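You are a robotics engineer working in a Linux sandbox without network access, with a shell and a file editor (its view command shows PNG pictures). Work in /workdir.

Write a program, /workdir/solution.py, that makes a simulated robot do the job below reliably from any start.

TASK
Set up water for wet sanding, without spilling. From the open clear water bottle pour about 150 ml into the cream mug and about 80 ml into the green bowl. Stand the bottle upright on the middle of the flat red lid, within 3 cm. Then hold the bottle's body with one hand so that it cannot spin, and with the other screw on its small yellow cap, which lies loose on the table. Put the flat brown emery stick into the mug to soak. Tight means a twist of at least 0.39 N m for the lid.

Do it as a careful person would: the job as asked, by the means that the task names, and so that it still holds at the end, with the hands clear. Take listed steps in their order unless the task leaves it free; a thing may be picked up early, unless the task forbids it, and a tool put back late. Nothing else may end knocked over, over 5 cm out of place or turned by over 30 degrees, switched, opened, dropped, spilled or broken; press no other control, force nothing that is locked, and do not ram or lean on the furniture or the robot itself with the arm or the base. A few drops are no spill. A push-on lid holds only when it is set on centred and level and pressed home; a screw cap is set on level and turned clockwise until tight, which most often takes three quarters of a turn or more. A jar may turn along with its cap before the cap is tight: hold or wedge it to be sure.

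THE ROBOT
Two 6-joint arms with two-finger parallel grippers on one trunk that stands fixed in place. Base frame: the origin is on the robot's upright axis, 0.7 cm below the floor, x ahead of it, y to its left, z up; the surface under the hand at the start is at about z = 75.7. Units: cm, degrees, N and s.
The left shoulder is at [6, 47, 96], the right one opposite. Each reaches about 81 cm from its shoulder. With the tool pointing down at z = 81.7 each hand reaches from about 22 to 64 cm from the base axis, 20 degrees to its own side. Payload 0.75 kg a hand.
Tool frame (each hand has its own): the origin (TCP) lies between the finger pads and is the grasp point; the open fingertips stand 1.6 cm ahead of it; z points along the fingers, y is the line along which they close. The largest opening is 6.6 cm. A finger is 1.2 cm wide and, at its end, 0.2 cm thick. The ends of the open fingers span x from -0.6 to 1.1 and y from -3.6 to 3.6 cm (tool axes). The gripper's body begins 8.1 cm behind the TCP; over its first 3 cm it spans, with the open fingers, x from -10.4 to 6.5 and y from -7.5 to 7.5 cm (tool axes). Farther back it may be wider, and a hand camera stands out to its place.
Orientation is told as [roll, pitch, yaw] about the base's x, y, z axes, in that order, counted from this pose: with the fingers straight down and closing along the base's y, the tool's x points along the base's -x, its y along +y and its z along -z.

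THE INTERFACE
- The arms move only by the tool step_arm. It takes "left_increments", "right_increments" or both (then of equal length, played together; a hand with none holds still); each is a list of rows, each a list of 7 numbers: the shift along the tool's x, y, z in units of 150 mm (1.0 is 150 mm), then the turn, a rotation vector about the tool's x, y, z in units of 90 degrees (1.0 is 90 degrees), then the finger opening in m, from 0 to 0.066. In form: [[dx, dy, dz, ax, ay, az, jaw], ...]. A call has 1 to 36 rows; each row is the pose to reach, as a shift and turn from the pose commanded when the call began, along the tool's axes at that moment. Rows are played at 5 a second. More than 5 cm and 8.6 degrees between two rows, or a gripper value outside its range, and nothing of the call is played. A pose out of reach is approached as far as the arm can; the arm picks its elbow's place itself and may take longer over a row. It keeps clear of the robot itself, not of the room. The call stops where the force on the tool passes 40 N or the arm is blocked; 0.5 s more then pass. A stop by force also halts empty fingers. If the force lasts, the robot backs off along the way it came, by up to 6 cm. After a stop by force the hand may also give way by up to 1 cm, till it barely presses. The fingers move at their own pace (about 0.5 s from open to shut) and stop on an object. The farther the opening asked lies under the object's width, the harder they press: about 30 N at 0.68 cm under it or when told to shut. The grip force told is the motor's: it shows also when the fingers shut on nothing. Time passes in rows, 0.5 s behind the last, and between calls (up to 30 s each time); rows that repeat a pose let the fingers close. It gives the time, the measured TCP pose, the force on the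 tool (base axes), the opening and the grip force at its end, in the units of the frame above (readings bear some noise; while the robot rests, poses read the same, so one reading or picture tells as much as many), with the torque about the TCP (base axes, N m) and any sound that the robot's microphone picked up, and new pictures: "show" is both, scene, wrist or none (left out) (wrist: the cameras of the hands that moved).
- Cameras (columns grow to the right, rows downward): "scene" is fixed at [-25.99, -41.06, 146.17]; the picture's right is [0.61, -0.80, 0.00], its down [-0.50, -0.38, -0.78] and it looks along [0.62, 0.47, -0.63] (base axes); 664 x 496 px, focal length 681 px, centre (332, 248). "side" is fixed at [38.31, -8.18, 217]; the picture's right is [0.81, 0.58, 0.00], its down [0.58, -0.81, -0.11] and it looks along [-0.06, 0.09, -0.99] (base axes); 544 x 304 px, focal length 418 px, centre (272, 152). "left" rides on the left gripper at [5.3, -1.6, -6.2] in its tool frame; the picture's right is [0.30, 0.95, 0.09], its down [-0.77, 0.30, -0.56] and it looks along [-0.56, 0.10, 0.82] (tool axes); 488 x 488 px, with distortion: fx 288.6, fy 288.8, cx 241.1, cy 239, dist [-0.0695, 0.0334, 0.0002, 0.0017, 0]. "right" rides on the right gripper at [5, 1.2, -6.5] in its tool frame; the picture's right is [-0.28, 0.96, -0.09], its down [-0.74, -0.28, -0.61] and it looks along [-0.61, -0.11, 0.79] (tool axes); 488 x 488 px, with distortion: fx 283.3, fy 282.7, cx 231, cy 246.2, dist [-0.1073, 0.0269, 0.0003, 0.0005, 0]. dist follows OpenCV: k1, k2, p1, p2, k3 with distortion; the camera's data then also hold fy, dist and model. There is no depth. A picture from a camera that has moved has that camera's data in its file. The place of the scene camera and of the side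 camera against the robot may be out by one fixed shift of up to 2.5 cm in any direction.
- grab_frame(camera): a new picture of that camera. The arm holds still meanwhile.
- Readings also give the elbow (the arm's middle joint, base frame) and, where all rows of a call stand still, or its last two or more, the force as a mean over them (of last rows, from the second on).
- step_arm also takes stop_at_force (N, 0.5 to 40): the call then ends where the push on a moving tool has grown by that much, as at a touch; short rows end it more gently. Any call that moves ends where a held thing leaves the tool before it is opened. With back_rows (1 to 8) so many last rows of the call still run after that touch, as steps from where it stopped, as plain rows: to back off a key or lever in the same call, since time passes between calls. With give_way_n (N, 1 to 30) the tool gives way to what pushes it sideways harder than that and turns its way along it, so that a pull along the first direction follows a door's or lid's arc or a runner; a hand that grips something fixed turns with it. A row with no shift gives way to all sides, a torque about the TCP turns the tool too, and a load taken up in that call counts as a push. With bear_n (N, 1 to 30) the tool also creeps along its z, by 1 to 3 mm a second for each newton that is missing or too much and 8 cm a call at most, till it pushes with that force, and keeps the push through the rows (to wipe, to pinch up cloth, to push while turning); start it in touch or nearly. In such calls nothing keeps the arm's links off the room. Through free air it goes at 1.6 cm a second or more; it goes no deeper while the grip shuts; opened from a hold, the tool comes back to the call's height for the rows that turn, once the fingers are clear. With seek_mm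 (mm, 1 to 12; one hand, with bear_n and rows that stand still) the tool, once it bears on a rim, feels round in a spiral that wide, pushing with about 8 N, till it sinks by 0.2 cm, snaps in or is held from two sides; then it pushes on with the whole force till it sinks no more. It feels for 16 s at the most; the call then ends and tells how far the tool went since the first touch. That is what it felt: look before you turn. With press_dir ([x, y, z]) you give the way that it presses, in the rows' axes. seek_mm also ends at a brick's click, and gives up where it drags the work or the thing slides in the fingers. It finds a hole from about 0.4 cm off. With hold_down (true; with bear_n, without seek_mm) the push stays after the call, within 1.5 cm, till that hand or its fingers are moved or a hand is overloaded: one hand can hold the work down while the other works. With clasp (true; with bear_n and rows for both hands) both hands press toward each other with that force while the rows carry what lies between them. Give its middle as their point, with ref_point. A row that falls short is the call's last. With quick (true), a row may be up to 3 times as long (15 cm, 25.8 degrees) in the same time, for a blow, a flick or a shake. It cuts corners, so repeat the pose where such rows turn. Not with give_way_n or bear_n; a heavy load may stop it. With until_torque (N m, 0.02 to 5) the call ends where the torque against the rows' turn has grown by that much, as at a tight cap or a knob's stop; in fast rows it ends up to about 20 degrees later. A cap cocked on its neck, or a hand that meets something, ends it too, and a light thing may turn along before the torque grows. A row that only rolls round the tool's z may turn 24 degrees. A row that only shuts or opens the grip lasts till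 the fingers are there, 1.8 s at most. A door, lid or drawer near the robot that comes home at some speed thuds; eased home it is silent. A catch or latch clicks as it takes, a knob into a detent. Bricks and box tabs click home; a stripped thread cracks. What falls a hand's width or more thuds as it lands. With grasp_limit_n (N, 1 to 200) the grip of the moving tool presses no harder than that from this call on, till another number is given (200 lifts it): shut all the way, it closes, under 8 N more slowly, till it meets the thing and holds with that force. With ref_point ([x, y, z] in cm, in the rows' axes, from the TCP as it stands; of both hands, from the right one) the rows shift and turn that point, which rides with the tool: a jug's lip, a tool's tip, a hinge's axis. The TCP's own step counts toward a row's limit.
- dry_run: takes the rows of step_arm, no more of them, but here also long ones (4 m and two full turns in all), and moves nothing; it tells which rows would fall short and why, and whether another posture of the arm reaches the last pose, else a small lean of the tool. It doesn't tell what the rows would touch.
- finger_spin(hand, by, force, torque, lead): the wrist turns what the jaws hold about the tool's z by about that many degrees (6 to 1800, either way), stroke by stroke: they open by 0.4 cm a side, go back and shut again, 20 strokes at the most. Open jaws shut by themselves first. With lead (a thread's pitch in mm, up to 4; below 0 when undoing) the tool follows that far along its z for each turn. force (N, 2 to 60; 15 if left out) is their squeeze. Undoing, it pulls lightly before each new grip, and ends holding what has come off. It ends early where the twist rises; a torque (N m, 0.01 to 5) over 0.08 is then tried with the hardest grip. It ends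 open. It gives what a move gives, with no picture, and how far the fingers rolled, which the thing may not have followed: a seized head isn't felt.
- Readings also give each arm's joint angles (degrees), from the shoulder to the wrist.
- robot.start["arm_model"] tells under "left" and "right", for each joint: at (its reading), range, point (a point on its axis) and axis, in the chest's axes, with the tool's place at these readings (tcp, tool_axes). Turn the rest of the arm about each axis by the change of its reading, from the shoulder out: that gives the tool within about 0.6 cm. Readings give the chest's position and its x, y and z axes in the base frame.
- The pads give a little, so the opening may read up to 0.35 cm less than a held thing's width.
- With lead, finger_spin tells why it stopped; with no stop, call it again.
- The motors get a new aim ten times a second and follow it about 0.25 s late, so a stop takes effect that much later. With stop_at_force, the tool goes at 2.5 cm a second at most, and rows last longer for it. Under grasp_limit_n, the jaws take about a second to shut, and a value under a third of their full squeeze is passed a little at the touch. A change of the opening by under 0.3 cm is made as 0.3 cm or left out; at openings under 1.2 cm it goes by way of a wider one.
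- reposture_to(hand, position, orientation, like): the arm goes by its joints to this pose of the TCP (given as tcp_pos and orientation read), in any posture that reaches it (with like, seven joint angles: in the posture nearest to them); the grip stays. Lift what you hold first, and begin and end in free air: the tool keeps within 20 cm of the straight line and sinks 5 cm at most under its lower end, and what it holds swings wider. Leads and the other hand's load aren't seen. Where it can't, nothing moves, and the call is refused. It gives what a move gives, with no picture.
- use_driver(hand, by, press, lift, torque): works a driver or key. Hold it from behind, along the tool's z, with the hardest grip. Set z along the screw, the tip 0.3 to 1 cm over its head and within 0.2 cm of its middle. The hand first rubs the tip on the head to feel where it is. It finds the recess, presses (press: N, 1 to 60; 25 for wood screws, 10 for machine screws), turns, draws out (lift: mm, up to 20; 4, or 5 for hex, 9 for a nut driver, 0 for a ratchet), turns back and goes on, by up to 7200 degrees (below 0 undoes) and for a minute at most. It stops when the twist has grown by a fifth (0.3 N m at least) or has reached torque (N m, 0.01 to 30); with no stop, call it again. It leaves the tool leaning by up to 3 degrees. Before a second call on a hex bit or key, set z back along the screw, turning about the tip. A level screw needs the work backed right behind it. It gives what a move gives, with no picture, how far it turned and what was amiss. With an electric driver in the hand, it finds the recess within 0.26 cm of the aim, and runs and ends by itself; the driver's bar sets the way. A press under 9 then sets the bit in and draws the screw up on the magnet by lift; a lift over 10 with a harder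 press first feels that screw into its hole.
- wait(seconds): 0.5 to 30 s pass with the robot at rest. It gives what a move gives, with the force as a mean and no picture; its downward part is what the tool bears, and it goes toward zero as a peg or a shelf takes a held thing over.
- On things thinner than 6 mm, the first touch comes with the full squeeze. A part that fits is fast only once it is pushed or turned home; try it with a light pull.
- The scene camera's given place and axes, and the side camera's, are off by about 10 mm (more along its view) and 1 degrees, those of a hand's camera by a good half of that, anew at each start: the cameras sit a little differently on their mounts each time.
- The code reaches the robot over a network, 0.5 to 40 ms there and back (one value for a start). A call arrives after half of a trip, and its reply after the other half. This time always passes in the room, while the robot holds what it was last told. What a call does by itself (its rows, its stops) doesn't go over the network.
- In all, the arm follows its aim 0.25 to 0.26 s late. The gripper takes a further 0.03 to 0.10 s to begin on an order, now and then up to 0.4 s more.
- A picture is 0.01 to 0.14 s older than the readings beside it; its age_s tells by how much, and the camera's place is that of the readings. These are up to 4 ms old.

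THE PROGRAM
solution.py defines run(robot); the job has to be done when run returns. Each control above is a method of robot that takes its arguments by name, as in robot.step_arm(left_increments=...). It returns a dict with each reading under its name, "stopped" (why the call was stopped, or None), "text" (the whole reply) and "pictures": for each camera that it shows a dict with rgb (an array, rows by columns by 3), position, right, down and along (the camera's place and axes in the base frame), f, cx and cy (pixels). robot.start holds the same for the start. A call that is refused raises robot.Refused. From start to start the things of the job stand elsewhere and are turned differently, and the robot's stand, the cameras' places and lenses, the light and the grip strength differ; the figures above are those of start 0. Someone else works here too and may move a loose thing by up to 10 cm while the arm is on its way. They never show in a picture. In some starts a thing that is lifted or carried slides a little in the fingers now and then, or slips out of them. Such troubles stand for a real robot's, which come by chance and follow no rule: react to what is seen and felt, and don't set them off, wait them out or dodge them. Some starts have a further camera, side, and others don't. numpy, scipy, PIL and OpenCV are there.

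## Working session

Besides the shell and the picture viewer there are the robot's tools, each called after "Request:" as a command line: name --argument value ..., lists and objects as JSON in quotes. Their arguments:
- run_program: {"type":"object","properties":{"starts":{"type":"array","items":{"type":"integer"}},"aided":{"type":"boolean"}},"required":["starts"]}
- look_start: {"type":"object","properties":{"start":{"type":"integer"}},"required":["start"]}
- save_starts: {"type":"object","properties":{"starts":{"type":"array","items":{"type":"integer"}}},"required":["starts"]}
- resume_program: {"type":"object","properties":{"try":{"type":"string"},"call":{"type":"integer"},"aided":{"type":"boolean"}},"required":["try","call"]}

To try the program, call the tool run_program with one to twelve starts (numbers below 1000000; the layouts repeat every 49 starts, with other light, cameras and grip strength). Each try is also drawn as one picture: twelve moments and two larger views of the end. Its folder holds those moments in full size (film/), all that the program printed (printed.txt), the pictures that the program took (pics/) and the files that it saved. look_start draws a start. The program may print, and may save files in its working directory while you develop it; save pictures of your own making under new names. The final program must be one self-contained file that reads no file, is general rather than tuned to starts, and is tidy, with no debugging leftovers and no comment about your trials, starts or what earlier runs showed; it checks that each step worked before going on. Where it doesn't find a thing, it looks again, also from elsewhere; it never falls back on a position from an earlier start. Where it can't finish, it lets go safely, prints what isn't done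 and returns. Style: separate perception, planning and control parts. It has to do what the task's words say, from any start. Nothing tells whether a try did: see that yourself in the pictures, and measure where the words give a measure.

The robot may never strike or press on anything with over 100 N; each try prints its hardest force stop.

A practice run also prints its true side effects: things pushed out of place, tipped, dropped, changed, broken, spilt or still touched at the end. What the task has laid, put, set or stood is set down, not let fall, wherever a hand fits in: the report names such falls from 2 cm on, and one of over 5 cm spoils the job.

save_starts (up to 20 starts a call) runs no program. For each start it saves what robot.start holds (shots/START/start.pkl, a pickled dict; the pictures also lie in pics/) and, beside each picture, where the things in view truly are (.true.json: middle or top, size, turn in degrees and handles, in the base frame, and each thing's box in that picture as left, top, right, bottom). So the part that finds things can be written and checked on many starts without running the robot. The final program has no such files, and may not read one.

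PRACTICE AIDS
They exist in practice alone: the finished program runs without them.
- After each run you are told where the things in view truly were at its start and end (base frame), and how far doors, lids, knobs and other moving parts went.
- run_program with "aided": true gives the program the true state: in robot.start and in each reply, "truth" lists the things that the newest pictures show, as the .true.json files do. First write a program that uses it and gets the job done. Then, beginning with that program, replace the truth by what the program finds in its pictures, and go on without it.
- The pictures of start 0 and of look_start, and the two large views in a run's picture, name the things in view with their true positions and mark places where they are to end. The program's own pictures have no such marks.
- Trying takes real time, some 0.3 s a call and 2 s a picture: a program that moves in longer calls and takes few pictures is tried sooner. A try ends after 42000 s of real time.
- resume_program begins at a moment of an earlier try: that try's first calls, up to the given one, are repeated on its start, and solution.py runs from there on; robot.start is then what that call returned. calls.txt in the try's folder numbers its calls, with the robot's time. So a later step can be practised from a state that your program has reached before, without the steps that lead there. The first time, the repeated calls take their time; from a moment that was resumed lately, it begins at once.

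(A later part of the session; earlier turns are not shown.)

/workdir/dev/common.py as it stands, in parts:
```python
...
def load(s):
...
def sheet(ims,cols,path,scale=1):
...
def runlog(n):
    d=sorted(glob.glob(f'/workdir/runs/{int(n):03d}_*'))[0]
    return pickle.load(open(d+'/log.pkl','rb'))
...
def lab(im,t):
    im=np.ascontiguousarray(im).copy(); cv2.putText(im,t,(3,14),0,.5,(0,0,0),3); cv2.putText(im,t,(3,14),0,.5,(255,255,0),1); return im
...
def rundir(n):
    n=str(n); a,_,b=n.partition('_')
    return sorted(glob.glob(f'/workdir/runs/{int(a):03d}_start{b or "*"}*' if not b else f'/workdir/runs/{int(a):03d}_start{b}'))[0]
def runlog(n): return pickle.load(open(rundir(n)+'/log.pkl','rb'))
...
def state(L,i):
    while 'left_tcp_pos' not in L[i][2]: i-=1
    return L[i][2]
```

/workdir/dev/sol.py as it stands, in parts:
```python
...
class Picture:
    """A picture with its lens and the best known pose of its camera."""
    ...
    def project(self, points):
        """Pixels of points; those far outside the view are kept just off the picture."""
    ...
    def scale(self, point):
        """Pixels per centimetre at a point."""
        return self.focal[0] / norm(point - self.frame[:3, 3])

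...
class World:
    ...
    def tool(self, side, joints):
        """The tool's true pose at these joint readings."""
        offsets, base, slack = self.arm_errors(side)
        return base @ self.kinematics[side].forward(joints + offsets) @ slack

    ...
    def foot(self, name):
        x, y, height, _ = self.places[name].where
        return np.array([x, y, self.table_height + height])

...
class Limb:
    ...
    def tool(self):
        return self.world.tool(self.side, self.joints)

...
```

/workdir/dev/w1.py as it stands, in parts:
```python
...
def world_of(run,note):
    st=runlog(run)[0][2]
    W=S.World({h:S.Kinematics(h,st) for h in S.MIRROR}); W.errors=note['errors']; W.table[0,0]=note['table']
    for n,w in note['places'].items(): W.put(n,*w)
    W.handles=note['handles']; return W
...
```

```bash
cd /workdir/runs; cat > ../dev/lg.sh <<'EOF'
# lg.sh run from to : compact log
awk -v a=$2 -v b=$3 '{n=substr($1,2)+0; if(n>=a&&n<=b)print}' /workdir/runs/0${1%_*}_start${1#*_}/printed.txt | sed -E 's/ t=[0-9]+\] +/]/; s/-> None //; s/ +/ /g; s/\. / /g; s/\.\]/]/g; s/\[ /[/g; s/slack.*//; s/dq=\[[^]]*\]//; s/(lid|bowl|mug|stick|cap) \[[^]]*\] [a-z0-9]*;? ?//g; s/Plan\(([0-9.]+ [a-z]+ #[0-9]+) \[[^]]*\]/(\1/' | grep -vE "${4:-zzz}" | cut -c1-190
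EOF
sh ../dev/lg.sh 20_153 215 303 'take|bring|let_go|recover|park' | grep -vE "travel\(\[10 -35"
```

```text
[215]l set_jaw(4.60, 1) q=[50 26 104 -77 -51 49] F=[11.1, -11.2, -7.7] jaw=4.54 0.1 
[216]l travel([42.6 34.7 87.2 37.7 61.1 73.9])  q=[42 34 88 38 61 74] F=[-13.6, 12.2, 2.1] jaw=4.54 0.1 
[219]glance(left, cap) -> True bottle [29.1 -8.7 78 ] sc10si8; 
[220]l line([32.1 4 79.9]) err=[-0.07 -0.09 -0.07] [-0 0 0] q=[47 41 87 41 54 72] F=[-10.0, 12.9, 5.5] jaw=4.54 0.1 
[221]glance(left, cap) -> True bottle [29.1 -8.7 78 ] sc10si8; 
[222]l line([32.1 4 79.9]) err=[0.02 -0.12 -0.06] [-0.2 -0.1 -0.2] q=[47 41 87 41 54 72] F=[-3.0, 1.4, -6.2] jaw=4.54 0.1 
[223]l line([31.1 2.7 77.4]) err=[0.05 -0.03 0.08] [-0.1 -0 0.3] q=[48 44 87 43 51 72] F=[-10.9, 12.5, 4.3] jaw=4.54 0.0 
[223]reach(left, cap, (6.4 left #1), 4.60) -> True 
[224]l set_jaw(0, 5) q=[48 44 86 43 51 72] F=[-8.3, 10.1, 5.1] jaw=3.1 12.6 
[224]grasp(left, cap) grip [0.59 0 1.94] 
[225]l line([31.2 2.6 84.5]) err=[-0.21 0.11 -0.27] [0.3 0.4 -0.2] q=[49 36 86 39 58 79] F=[1.8, -2.7, -7.9] jaw=3.1 12.9 
[226]l travel([60.3 15.5 84.9 24.4 41.5 137.1])  q=[60 16 84 24 42 137] F=[11.6, -18.2, 1.9] jaw=3.1 12.4 
[229]glance(left, bottle) -> True bottle [29 -8.7 77.9] le5sc9si7; 
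[230]l line([29 -8 102.6]) err=[0.06 0.16 0.2 ] [-0 0 0.1] q=[63 26 66 17 54 147] F=[-10.0, 20.3, -6.3] jaw=3.1 12.7 
[231]l line([29 -8.1 102.3]) err=[0.03 -0.03 0.2 ] [-0.2 -0.1 0.1] q=[63 28 64 16 56 149] F=[-9.7, 20.7, -6.9] jaw=3.1 12.4 
[232]l line([29 -8.1 101.6]) err=[0.05 -0.1 0.26] [-0.4 -0.2 0.4] q=[63 28 65 16 55 149] F=[2.2, -2.8, 6.4] jaw=3.1 12.2 
[233]l line([29 -8.1 100.1]) err=[-0.05 -0.25 0.65] [-1 -0.3 -0.1] q=[63 28 67 17 52 147] F=[6.0, -10.0, 13.7] jaw=3.1 12.6 
[234]l set_jaw(4.60) q=[63 28 67 17 52 147] F=[-3.9, 6.9, -3.7] jaw=4.61 0.2 
[235]l line([28.9 -8.2 102.8]) err=[-0.08 -0.22 -0.2 ] [0.4 -0 -0.4] q=[63 27 66 17 53 147] F=[6.3, -15.8, -1.8] jaw=4.61 0.0 
[236]l line([28.9 -4 103.4]) err=[-0.07 0.15 -0.33] [0.2 0.3 0.1] q=[60 15 86 26 39 136] F=[10.1, -18.2, 1.7] jaw=4.61 0.0 
[237]screw_cap()
[237]reach(left, bottle, (2.6 left #24), 6.60)
[238]l set_jaw(6.60, 1) q=[60 15 87 26 40 136] F=[3.2, -6.4, -4.6] jaw=6.59 0.0 
[240]l travel([43.3 44.1 83.8 -83.2 -81.6 52.9])  q=[43 44 84 -84 -82 53] F=[2.4, -2.8, 4.7] jaw=6.59 0.1 
[243]glance(left, bottle) -> True bottle [29.1 -8.6 78 ] le6sc9si8; 
[244]l line([29.1 -8.6 95 ]) err=[-0.02 0.07 -0.03] [-0 -0.5 -0.1] q=[50 46 79 -80 -76 54] F=[-11.4, 15.4, 4.2] jaw=6.59 0.1 
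[245]glance(left, bottle) -> True bottle [29 -8.7 77.9] le6; 
[246]l line([29 -8.7 94.9]) err=[0.05 -0.01 0.15] [-0.2 0 0.3] q=[50 47 79 -79 -76 54] F=[-5.8, 9.8, 5.4] jaw=6.59 0.0 
[247]l line([29 -8.7 88.5]) err=[-0.14 -0.03 -0.07] [0.2 0.1 -0.1] q=[50 55 77 -78 -77 48] F=[-12.5, 13.5, 7.5] jaw=6.59 0.0 
[247]reach(left, bottle, (2.6 left #24), 6.60) -> True 
[248]TEXT step_arm ['heard: thud, thud, thud']
[248]l set_jaw(0, 5) q=[50 55 77 -78 -77 48] F=[-9.7, 12.9, 6.9] jaw=5.51 17.5 
[248]reach(right, bottle, (2.0 right #11), 4.60)
[249]r set_jaw(4.60, 1) q=[10 -35 116 -19 36 -101] F=[1.1, 1.1, -7.6] jaw=4.61 0.0 
[250]r travel([62.2 15.7 73.3 1 82.1 -46.6])  q=[62 16 72 1 83 -47] F=[-8.1, -17.4, -8.6] jaw=4.61 0.1 
[253]glance(right, bottle) -> True bottle [28.7 -8.4 75.6] si5ri8; 
[254]r line([27.5 -5.2 104.2]) err=[-0.08 0.07 0.03] [0.1 -0 0.1] q=[62 16 73 1 82 -47] F=[-1.6, -3.4, 2.6] jaw=4.61 0.0 
[254]find(bottle)
[255]r travel([69.6 -0.8 75.3 -12.8 96.2 -53.2])  q=[69 -1 75 -13 96 -54] F=[6.9, 14.4, 9.0] jaw=4.61 0.1 
[258]find(bottle) bottle [28.5 -8.6 75.7] ri6si5; 
[258]reach(right, bottle, (2.0 right #11), 4.60) -> False 
[259]l set_jaw(6.60) q=[50 55 77 -78 -77 48] F=[-10.3, 12.5, 6.1] jaw=6.59 0.0 
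[260]l line([28.9 -8.7 94.8]) err=[0.07 -0.08 -0.37] [0.3 0.4 -0 ] q=[50 48 78 -80 -76 55] F=[14.4, -16.4, -10.6] jaw=6.59 0.0 
[261]l line([31.9 -3.5 94.8]) err=[-0.14 -0.04 -0.11] [0.4 0.3 -0.1] q=[44 44 84 -83 -82 53] F=[13.2, -14.8, -9.5] jaw=6.59 0.1 
[261]screw_cap() RAISED Failed('the cap was not seen on the bottle')
[261]screw_cap()
[262]reach(left, bottle, (2.8 left #24), 6.60)
[263]l travel([43.8 43.3 85.3 -88.3 -76.9 53.4])  q=[44 43 85 -88 -77 53] F=[14.3, -12.2, -9.3] jaw=6.59 0.1 
[266]glance(left, bottle) -> True bottle [28.5 -8.7 75.9] le5si5; 
[267]l line([28.5 -8.7 92.9]) err=[0.04 0.02 0.27] [-0.3 -0.4 0.2] q=[50 46 80 -85 -71 56] F=[-10.9, 15.1, 3.8] jaw=6.59 0.1 
[268]glance(left, bottle) -> True bottle [28.9 -8.6 76 ] le5; 
[269]l line([28.9 -8.6 93 ]) err=[-0.15 -0.08 0.22] [-0.2 -0.3 -0.3] q=[50 46 79 -86 -72 57] F=[-11.7, 13.1, 4.7] jaw=6.59 0.2 
[270]l line([28.9 -8.6 93 ]) err=[-0.07 -0.02 -0.01] [0 -0 -0.2] q=[50 46 79 -86 -72 57] F=[-3.2, 2.3, 5.7] jaw=6.59 0.0 
[271]l line([28.9 -8.6 86.6]) err=[0.06 -0.07 0.21] [-0.1 -0.2 -0.1] q=[50 54 77 -84 -72 50] F=[-5.3, 4.9, 5.6] jaw=6.59 0.1 
[272]l line([28.9 -8.6 86.6]) err=[0.04 -0.04 0.05] [-0.1 0.1 -0 ] q=[50 54 77 -83 -72 50] F=[1.1, -3.5, 4.3] jaw=6.59 0.0 
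[272]reach(left, bottle, (2.8 left #24), 6.60) -> True 
[273]l set_jaw(0, 5) q=[50 54 78 -82 -73 50] F=[0.7, 0.1, 2.9] jaw=5.65 17.7 
[273]reach(right, bottle, (2.1 right #10), 4.60)
[274]r travel([61.7 16.9 75.1 1.1 79.1 -37 ])  q=[62 17 75 1 79 -37] F=[-8.3, -17.1, -7.7] jaw=4.61 0.1 
[277]glance(right, bottle) -> False bottle [27.8 -12.1 75.6] sc8; 
[278]r line([28 -4.9 102.3]) err=[-0.05 0.04 0.04] [0.1 -0.1 0.1] q=[62 17 75 1 79 -37] F=[-1.9, -5.1, -0.2] jaw=4.61 0.1 
[278]find(bottle)
[279]r travel([58.8 -3.3 75.9 0.6 100.7 -24 ])  q=[59 -3 76 0 101 -24] F=[3.6, 7.0, 1.6] jaw=4.61 0.1 
[283]l travel([62.4 3.3 74.8 18.7 59.2 138.7])  q=[62 4 75 19 60 138] F=[6.2, -10.7, -0.1] jaw=5.58 18.1 
[286]find(bottle) bottle [29.6 -7.3 75.6] ri7; 
[286]reach(right, bottle, (2.1 right #10), 4.60) -> False cpu 1.4
[287]TEXT step_arm ['heard: thud, thud']
[287]l set_jaw(6.60) q=[62 4 75 19 60 138] F=[8.7, -15.8, 8.4] jaw=6.59 0.0 
[288]l line([26.2 5.3 113.8]) err=[-0.04 -0.11 -0.22] [-0.3 0.1 0.2] q=[56 -4 92 26 53 128] F=[8.5, -14.2, 7.3] jaw=6.59 0.1 
[289]l line([25.8 9 118.5]) err=[-0.01 -0.01 -0.21] [0.5 0.3 0.2] q=[53 -9 88 25 63 129] F=[0.6, -3.4, -8.2] jaw=6.59 0.0 
[289]screw_cap() RAISED Failed('the cap was not seen on the bottle')
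[289]screw_cap()
[290]reach(left, bottle, (3.2 left #24), 6.60)
[291]l travel([41.7 43.1 85.6 -89.5 -78.5 53.3])  q=[42 43 85 -90 -79 54] F=[-0.8, -0.4, 5.4] jaw=6.59 0.0 
[294]glance(left, bottle) -> False bottle [29.6 -7.3 75.6] ; 
[295]l line([29.6 -7.3 92.6]) err=[0.03 -0.04 0.16] [-0.3 -0.4 0.2] q=[48 45 81 -86 -73 55] F=[-11.2, 15.1, 4.5] jaw=6.59 0.0 
[296]glance(left, bottle) -> False bottle [29.6 -7.3 75.6] ; 
[297]l line([29.6 -7.3 92.6]) err=[-0.05 -0 0.17] [0.1 0.1 -0 ] q=[48 45 81 -86 -73 56] F=[-12.5, 12.9, 5.3] jaw=6.59 0.0 
[298]l line([29.6 -7.3 86.2]) err=[-0.15 -0.1 0.05] [-0.2 0.2 -0.2] q=[49 54 79 -84 -74 49] F=[-11.6, 12.3, 7.1] jaw=6.59 0.0 
[298]reach(left, bottle, (3.2 left #24), 6.60) -> True 
[299]l set_jaw(0, 5) q=[49 54 78 -84 -74 49] F=[-4.6, 4.5, 5.5] jaw=0.0 4.9 
[300]l set_jaw(1.50) q=[49 54 78 -84 -74 49] F=[-4.1, 2.6, 1.2] jaw=1.51 0.1 
[301]l line([29.5 -7.4 92.6]) err=[0.06 -0.11 -0.42] [-0 0.3 0 ] q=[49 47 80 -86 -74 55] F=[14.1, -14.8, -8.9] jaw=1.51 0.1 
[302]l line([32.5 -2.2 92.6]) err=[-0.04 -0.04 0.09] [0.3 0.1 0.1] q=[42 43 85 -89 -79 54] F=[13.9, -14.1, -9.5] jaw=1.51 0.1 
[302]screw_cap() RAISED Failed('the bottle is not held well')
[302]screw_cap()
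[302]reach(left, bottle, (2.8 left #24), 6.60)
[303]l set_jaw(6.60, 1) q=[42 43 86 -89 -79 53] F=[12.2, -13.3, -9.4] jaw=6.59 0.1 
[303]l travel([41.7 43.1 85.6 -89.5 -78.5 53.3])  q=[42 43 86 -89 -79 53] F=[12.2, -13.3, -9.4] jaw=6.59 0.1 
```

View /workdir/runs/020_start153/film.png

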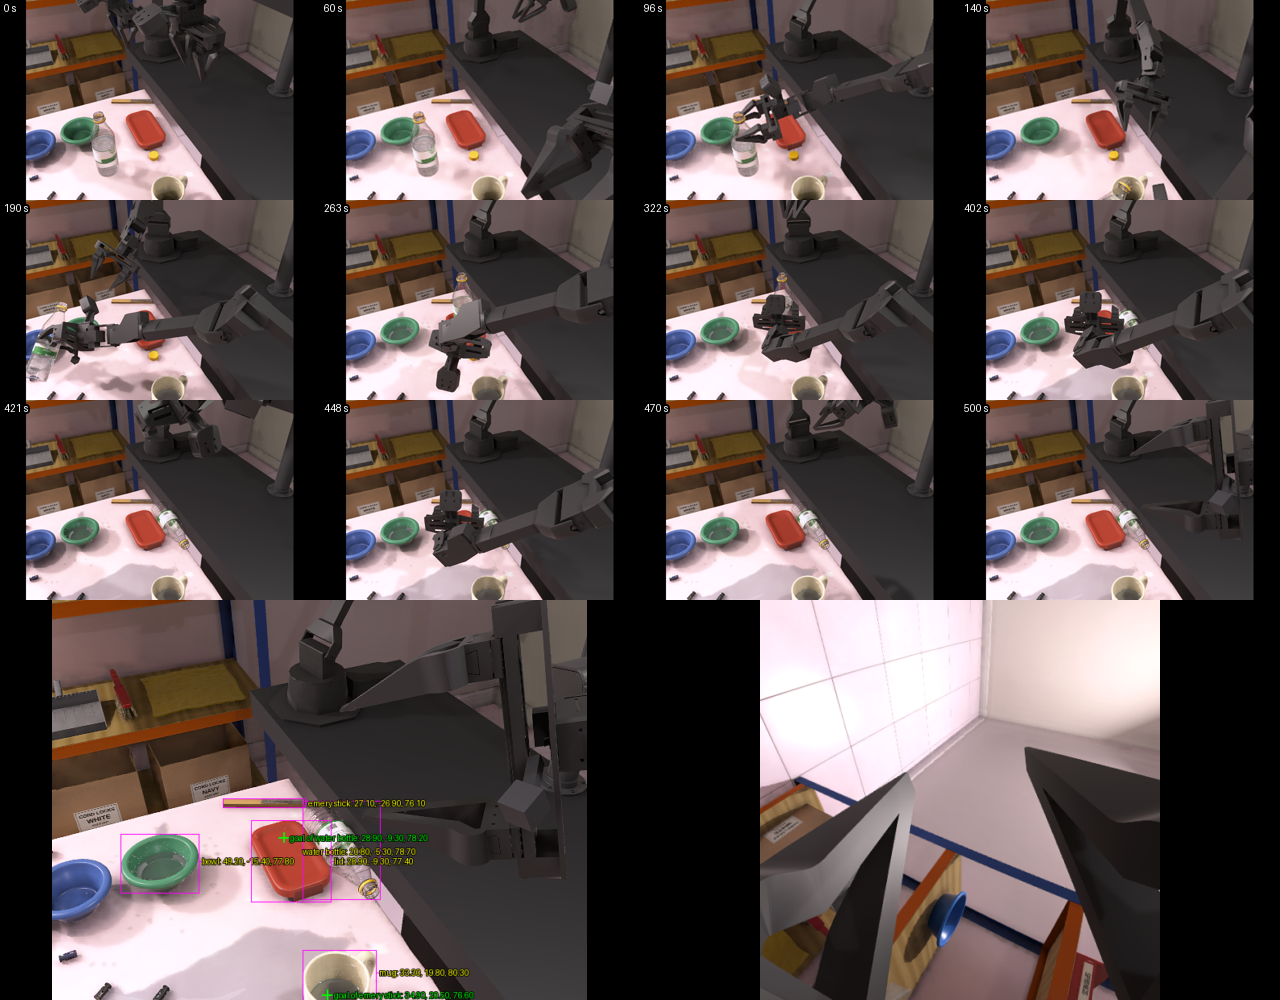

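```bash
cd /workdir/dev; cat > c1.py <<'EOF'
from w1 import *
def shots(r,pred,cams=('left','right')):
    L=runlog(r); N=dict(pickle.load(open(rundir(r)+'/notes.pkl','rb'))); out=[]
    for i,(n,k,o) in enumerate(L):
        if n=='grab_frame' and k['camera'] in cams and pred(i,k['tag']):
            h=k['camera']; note=N[max(j for j in N if j<=i)]; W=world_of(r,note) if not out else W; W.errors=note['errors']
            p=S.Picture(h,o['pictures'][h],state(L,i),note['cloths'][h]); p.frame=(W.tool(h,p.joints) if h in S.MIRROR else np.eye(4))@note['mounts'][h]; p.i=i; p.tag=k['tag']; p.note=note
            p.foot={n:np.array([w[0],w[1],w[2]+note['table']]) for n,w in note['places'].items()}; out.append(p)
    return out
def zoom(p,c,cm=3,size=200):
    u=p.project(c); r=p.scale(c)*cm; d=p.project(c+[0,0,1])-u; a=np.degrees(np.arctan2(d[0],-d[1]))
    M=cv2.getRotationMatrix2D(tuple(map(float,u)),a,size/2/r); M[:,2]+=size/2-u
    return cv2.warpAffine(p.rgb,M,(size,size),flags=cv2.INTER_CUBIC)
EOF
python3 - <<EOF
from c1 import *
ims=[]
for r in('20_153','20_144','20_115','20_158','20_149'):
    P=shots(r,lambda i,t:t=='set_cap' or t.startswith('screw_cap') or t.startswith('set_cap') and t.endswith('glance:bottle'))[:7]
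    ims+=[lab(zoom(p,P[1].foot['bottle']+[0,0,21],3.3),f'{r[3:]} {p.i} {p.source[0]}') for p in P]+[np.zeros((9,9,3),np.uint8)]*(7-len(P))
sheet(ims,7,'/tmp/a.png')
EOF
cd ../runs; for d in 018* 019* 020*; do echo -n "${d#*start}: "; sed -n '/ set_cap()$/,/ screw_cap()$/p' $d/printed.txt | sed -n '/bring(cap.*->/,$p' | grep -E " line|set_jaw" | sed '/set_jaw/,$d' | awk 'NR%4==0' | grep -oE "err=\[[^]]*\]" | sed 's/ \+\]/]/; s/.* //' | tr -d '\n'; grep -h heard $d/printed.txt | sed 's/ t=.*heard://' | tr -d '\n'; echo -n ' | '; done
```

```text
51: 0.53] | 58: 1.31]0.65] | 64: 0.41] | 95: 0.91]0.95]0.41] | 100: 0.51] | 103:  | 104:  | 106: 0.58] | 109:  | 117: 0.98]1.01]0.98]1.]0.32] | 119:  | 136: 1.07]1.07]0.49] | 107: 0.52] | 108: 1.12]1.]0.28] | 110: 0.54] | 115: 1.05]1.03]0.98]0.98]0.88]0.72] | 122: 0.38] | 143:  | 144: 0.98]1.02]1.04]1.06]0.64][345 thud'] | 149: 1.13]0.51] | 152: 0.22] | 153: 0.65][248 thud, thud, thud'][287 thud, thud'] | 158: 0.9]1.03]0.97]1.11]0.99]0.51] | 168:  | 
```

View /tmp/a.png

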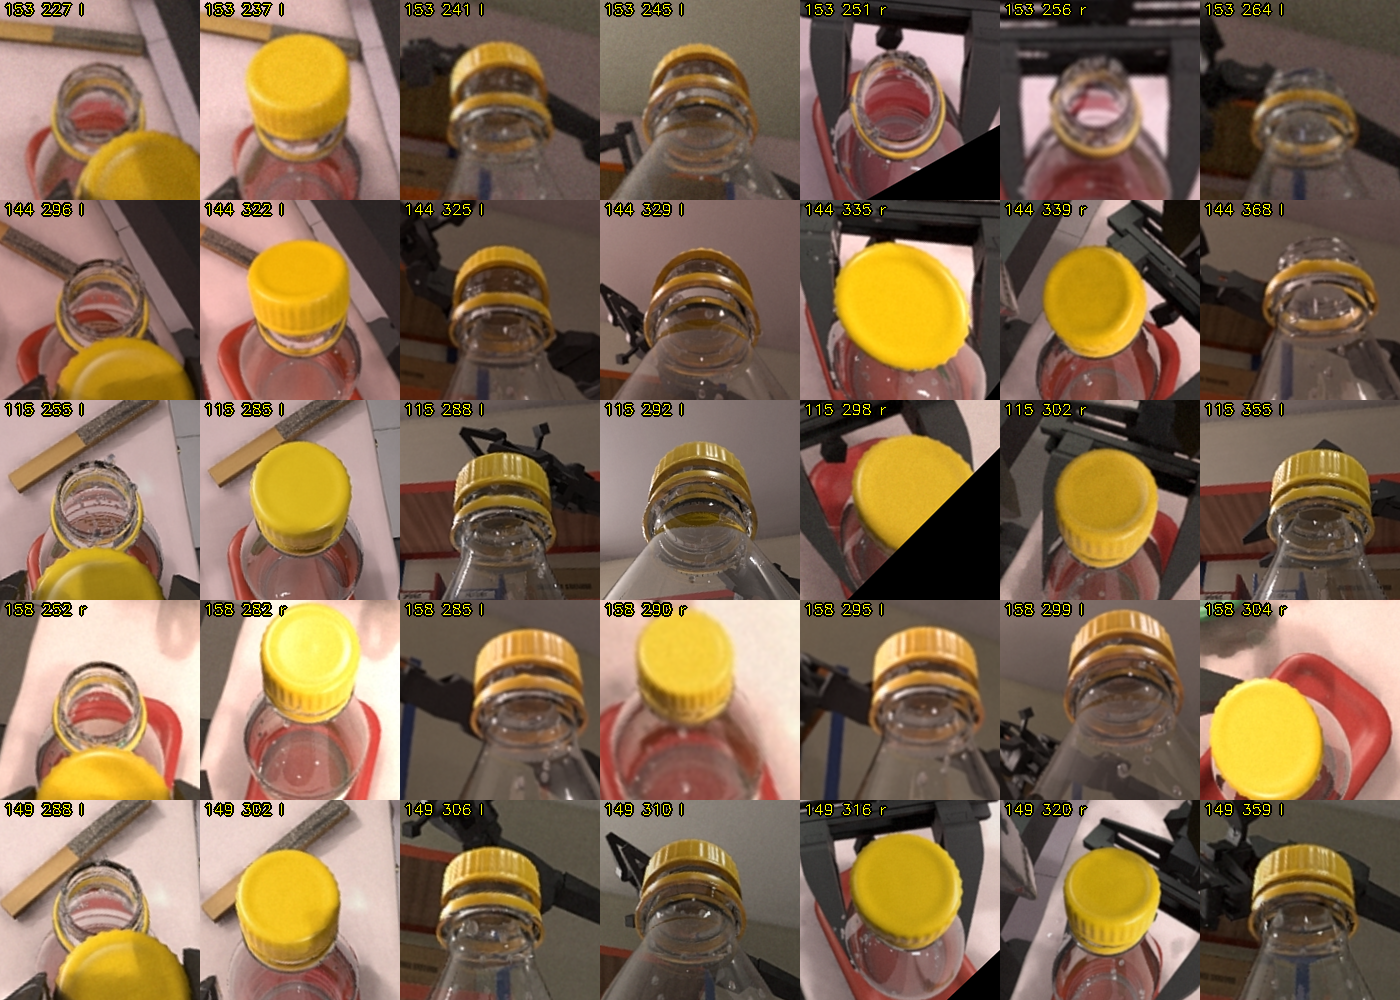

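```bash
cd /workdir/runs; grep -l seek */calls.txt | tr '\n' ' '; grep -ihE "seek|spiral|felt|sank|drag" */printed.txt | cut -c1-330 | head -8; sh ../dev/lg.sh 20_168 218 341 'take|bring|let_go|recover|set_jaw|travel|find\(|reach' | awk '/line/{n++; if(n%4&&n<80)next}1' | cut -c1-140 | tail -32
```

```text
[222]l line([32 -2.4 95.5]) err=[0.01 0.11 -1.13] [1 0.9 0.1] q=[57 23 116 -27 -35 15] F=[2.9, -3.2, -7.6] jaw=6.59 0.2 
[226]glance(left, bottle) -> True bottle [32.6 -5.9 77 ] le6; 
[226]stand_bottle() RAISED Failed("the bottle stands off the lid's middle")
[226]stand_bottle()
[226]pick_up(bottle, (0.2 left #0))
[230]glance(left, bottle) -> False bottle [29.4 -4.6 74.8] sc9; 
[252]pick_up(bottle, (0.7 right #1))
[257]glance(right, bottle) -> False bottle [29.4 -4.5 74.8] sc10; 
[259]glance(right, bottle) -> False bottle [29.4 -4.5 74.8] ; 
[260]r line([29.4 -4.5 91.8]) err=[0.05 0.08 -0.07] [0.1 0.2 -0.1] q=[43 24 111 -97 -59 52] F=[12.4, 9.6, -6.7] jaw=6.59 0.1 
[262]grasp(right, bottle) grip [-0.04 0 10.05] 
[291]pick_up(bottle, (0.7 left #1))
[296]glance(left, bottle) -> True bottle [32.8 -1.9 74.8] le5si5; 
[297]l line([32.8 -1.9 91.8]) err=[0.11 0.1 -0.05] [0 0.1 0.2] q=[49 27 107 -77 -36 49] F=[-8.4, 12.4, 4.5] jaw=6.59 0.1 
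[298]glance(left, bottle) -> False bottle [32.8 -1.9 74.8] ; 
[302]grasp(left, bottle) grip [0.07 0 10.03] 
[303]l line([32.7 -2 91.8]) err=[-0.05 0.11 0.11] [-0.1 -0.2 -0.1] q=[49 26 107 -77 -36 48] F=[0.2, 1.1, -12.0] jaw=5.09 18.8 
[307]glance(left, lid) -> False bottle [32.8 -1.9 74.8] ; 
[316]glance(left, lid) -> False bottle [32.8 -1.9 74.8] ; 
[320]set_down(left, (0.0 left #18))
[327]l line([33 4.8 93.3]) err=[-0.03 -0.18 -0.02] [-0 0.2 0 ] q=[41 20 115 -84 -45 48] F=[10.9, -11.2, -7.9] jaw=6.59 0.0 
[330]glance(left, bottle) -> True bottle [32.5 0.2 74.8] le5si7; 
[330]set_cap()
[330]pick_up(cap, (5.6 left #1))
[335]glance(left, cap) -> True bottle [32.5 0.2 74.8] si8; 
[337]glance(left, cap) -> True bottle [32.4 0.2 74.8] si8; 
[340]STOP stopped in row 4 (left hand): the force on the tool passed its limit at 40 N (the readings are from after the stop); the commanded
[340]l line([34.2 10.5 76.6]) RAISED Stopped('stopped in row 4 (left hand): the force on the tool passed its limit at 40 N (the readings are
[340]pick_up(cap, (5.6 left #1)) RAISED Stopped('stopped in row 4 (left hand): the force on the tool passed its limit at 40 N (the readings 
[340]set_cap() RAISED Stopped('stopped in row 4 (left hand): the force on the tool passed its limit at 40 N (the readings are from after the
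[340]set_cap()
[340]pick_up(cap, (5.2 left #1))
```

```bash
cd /workdir; wc -l src/*; ls dev | head -100; ls runs | tail -30
```

```text
   13 src/00_head.py
   24 src/05_facts.py
  169 src/10_geometry.py
  352 src/20_pictures.py
   56 src/25_water.py
  261 src/30_world.py
  207 src/50_room.py
  212 src/60_moves.py
  147 src/70_arm.py
  222 src/80_job.py
  234 src/90_steps.py
 1897 total
c1.py
common.py
e1.py
e2.py
e3.py
e4.py
e5.py
e6.py
e7.py
ed.py
edge.py
f0.py
f1.py
f2.py
f3.py
f4.py
f5.py
f6.py
fing.pkl
fing.py
fing2.py
fing3.py
h1.py
h2.py
harness.py
lg.sh
mk.sh
mock.py
mq.sh
objs.py
p1.pkl
p1.py
p2.py
p3.py
p4.py
p5.py
p6.py
p7.py
q1.py
q2.py
q3.py
rp.py
sh.py
sol.py
sol019.py
sol020.py
t1.py
t2.py
t3.py
t4.py
t5.py
t6.py
t7.py
t8.py
w1.py
w2.py
w3.py
w4.py
w5.py
w6.py
w7.py
xlib.py
ylib.py
015_start16
016_start16
017_start52
017_start62
017_start68
017_start77
018_start51
018_start58
018_start64
018_start95
019_start100
019_start103
019_start104
019_start106
019_start109
019_start117
019_start119
019_start136
020_start107
020_start108
020_start110
020_start115
020_start122
020_start143
020_start144
020_start149
020_start152
020_start153
020_start158
020_start168
```

```bash
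cd /workdir; cat src/00_head* src/05_facts* src/70_arm*
```

```text
import copy
import itertools
from collections import namedtuple
from contextlib import suppress
from functools import partial

import cv2
import numpy as np
from numpy.linalg import inv, norm
from scipy import ndimage
from scipy.sparse.csgraph import dijkstra
from scipy.spatial.transform import Rotation

# ---------------------------------------------------------------- the job and its things (cm, degrees, ml, N)

PORTIONS = {"mug": 150.0, "bowl": 80.0}
CAP_TORQUE = 0.55

NOMINAL_TABLE = 75.5
BENCH_EDGE, BENCH_TOP = 19.8, 83.6
BOTTLE_HEIGHT, LIP_RADIUS, LID_HEIGHT = 21.3, 1.1, 2.3
CAP_SEAT = 20.7

# Heights inside a vessel, from its floor to its mouth, and its radius there.
INSIDES = {"mug": np.array([[0.6, 3.2], [1.0, 3.45], [9.4, 3.55]]),
           "bowl": np.array([[0.35, 3.4], [0.5, 3.6], [1.5, 3.9], [2.5, 4.2], [3.9, 5.05]])}
# Weights of red, green and blue that tell a vessel's dry wall from water.
WALL_COLOURS = {"mug": [0.5, 0.5, -1.0], "bowl": [-0.25, 0.5, -0.25]}
# For how many pictures' time the level read goes on rising once the bottle tips back.
AFTERFLOWS = {"mug": 0.3, "bowl": 1.2}

# Half length, half width and corner radius of the room that a thing takes up, and its height.
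BLOCKS = {"bottle": (0, 0, 3.3, 14.5), "mug": (0, 0, 4.0, 9.6), "bowl": (0, 0, 6.2, 4.5),
          "lid": (5.6, 1.9, 3.0, 2.6), "cap": (0, 0, 1.5, 1.4), "stick": (7.9, 0.8, 0.1, 1.0)}
# Radius and height of the bottle's shoulder and of its neck.
BOTTLE_TOP = [(2.7, 17.5), (1.9, 22.0)]

# ---------------------------------------------------------------- control: one arm

class Stopped(Failed):
    """A move ended early."""


class Link:
    """The robot, with its newest readings."""

    def __init__(self, robot):
        self.robot, self.readings = robot, robot.start

    def call(self, name, **arguments):
        try:
            reply = getattr(self.robot, name)(**arguments)
        except self.robot.Refused as refusal:
            raise Failed(f"the robot refused {name}: {refusal}")
        if "left_tcp_pos" in reply:
            self.readings = reply
        return reply


class Arm(Limb):
    """Moves an arm, making up for the friction and the sag of its soft joints."""

    def __init__(self, side, world, link):
        super().__init__(side, world)
        self.link, self.other = link, None
        self.read()
        self.jaw, self.senses = min(self.opening, OPEN), np.zeros(6)
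        self.aim, self.command = self.joints, self.joints + self.lead(self.joints)

    def lead(self, joints):
        """How far the command has to lie ahead of the joints, given the senses in which they last turned."""
        _, wrist, tool = self.kinematics.links(joints)
        levers = norm((np.array([wrist, tool[:3, 3]]) - self.kinematics.shoulder)[:, :2], axis=1)
        droop = levers @ [0.036, 0.014 * (self.load == "bottle")] - 0.3
        friction = [0.1, 0.4 + 0.45 * abs(droop), 0.35, 0.12, 0.24, 0.1]
        return self.senses * friction - [0, droop, 0.35, 0, 0, 0]

    def read(self):
        self.joints, self.opening = read_joints(self.link.readings, self.side), self.reading("opening")

    def reading(self, name):
        return self.link.readings[f"{self.side}_{name}"]

    def call(self, name, **arguments):
        reply = self.link.call(name, **arguments)
        self.read()
        self.other.read()
        if "commanded pose is now the measured" in reply["text"]:
            self.command = self.aim = self.joints
        return reply

    def step(self, moves, **options):
        """Play rows, given as shifts and turns from the commanded pose."""
        rows = np.c_[moves / np.repeat([15, 90], 3), np.full(len(moves), self.jaw / 100)]
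        return self.call("step_arm", **{self.side + "_increments": rows.round(6).tolist()}, **options)

    def play(self, path, free=True):
        """Go through joint readings, one to a row. In free air, what is left over corrects later commands."""
        commands = [self.command]
        for wanted in path:
            moving = np.abs(wanted - self.aim) > 0.04
            self.senses = np.where(moving, np.sign(wanted - self.aim), self.senses)
            self.aim = np.where(moving, wanted, self.aim)
            command = self.aim + self.lead(wanted)
            rows = int(self.efforts(np.array([commands[-1], command]), 4.7, 8.2)[0]) + 1
            commands += list(np.linspace(commands[-1], command, rows + 1)[1:])
        commands = commands[1:] + commands[-1:]
        for part in np.array_split(commands, -(-len(commands) // 36)):
            moves = small_vector(inv(self.kinematics.forward(self.command)) @ self.kinematics.forward(part))
            self.command = part[-1]
            stopped = self.step(moves)["stopped"]
            if stopped:
                self.command = self.aim = self.joints
                raise Stopped(stopped)
        if free:
            miss = self.joints - self.aim
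            miss = miss - np.clip(0.35 * miss, -0.15, 0.15)
            self.command, self.aim = self.command + miss, self.aim + miss

    def efforts(self, path, shift, spin):
        """How many rows each piece of a joint path takes, at so many cm and degrees to the row."""
        tools = self.kinematics.forward(path)
        moves = small_vector(inv(tools[:-1]) @ tools[1:])
        swings = np.abs(np.diff(path, axis=0)).max(axis=1)
        return np.max([norm(moves[:, :3], axis=1) / shift, norm(moves[:, 3:], axis=1) / spin, swings / 12], axis=0)

    def glide(self, corners, pace, free=True):
        """Go through the corners of a joint path at `pace` cm a row, starting and ending gently."""
        path = np.vstack([np.linspace(a, b, 12) for a, b in zip(corners, corners[1:])])
        done = np.r_[0, np.cumsum(self.efforts(path, pace, min(3 * pace, 7)))]
        rows = np.arange(int(done[-1]) + 3)
        speeds = np.minimum(np.minimum(rows, rows[::-1]) + 1, 3)
        times = np.cumsum(speeds) / speeds.sum() * done[-1]
        self.play(np.stack([np.interp(times, done, angles) for angles in path.T], axis=1), free)

    def follow(self, tools):
        """Joint readings for poses of the tool, in the arm's present posture."""
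        path = self.solve(tools, self.bend)
        if self.kinematics.margin(path).min() < 0 or np.abs(np.diff(path, axis=0, prepend=[self.joints])).max() > 60:
            raise Failed(f"a move is out of the {self.side} arm's reach")
        return path

    def line(self, *tools, pace=1.5, free=True):
        self.glide(self.follow(through([self.tool, self.tool, *tools], 1.0, 3.0)), pace, free)

    def settle(self, tool, within=0.12):
        for _ in range(3):
            if norm(self.tool[:3, 3] - tool[:3, 3]) > within:
                self.line(tool)

    def travel(self, goal):
        """Go to a posture by a clear way."""
        for attempt in range(4):
            if np.abs(self.joints - goal).max() < (6 if attempt else 1):
                return
            corners = route(self, Room(self.world, [self.load, self.other.load], self.other), goal)
            try:
                self.glide(corners, (2.0 if self.load else 3.2) / (1 + attempt))
            except Stopped:
                if self.load and not self.grips_something():
                    raise
        if np.abs(self.joints - goal).max() > 6:
            raise Failed(f"the {self.side} arm is held up on its way")

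    def park(self):
        if np.abs(self.joints - PARKED)[:3].max() > 4:
            self.travel(np.r_[PARKED[:3], np.clip(self.joints[3:], [-170, -40, -170], [170, 40, 170])])

    def roll(self, degrees, per_row, **options):
        """Turn the last joint alone. Tells whether the torque asked for ended the turn."""
        angles = np.linspace(0, degrees, int(abs(degrees) / per_row) + 2)[1:]
        change = np.eye(6)[5] * MIRROR[self.side] * degrees
        self.command, self.aim = self.command + change, self.aim + change
        stopped = self.step(np.outer(angles, np.eye(6)[5]), **options)["stopped"]
        return "torque" in (stopped or "")

    def set_jaw(self, opening, rows=3, **options):
        self.jaw = opening
        self.step(np.zeros((rows, 6)), **options)

    def grips_something(self):
        return abs(self.opening - WIDTHS[self.load]) < 0.9
```

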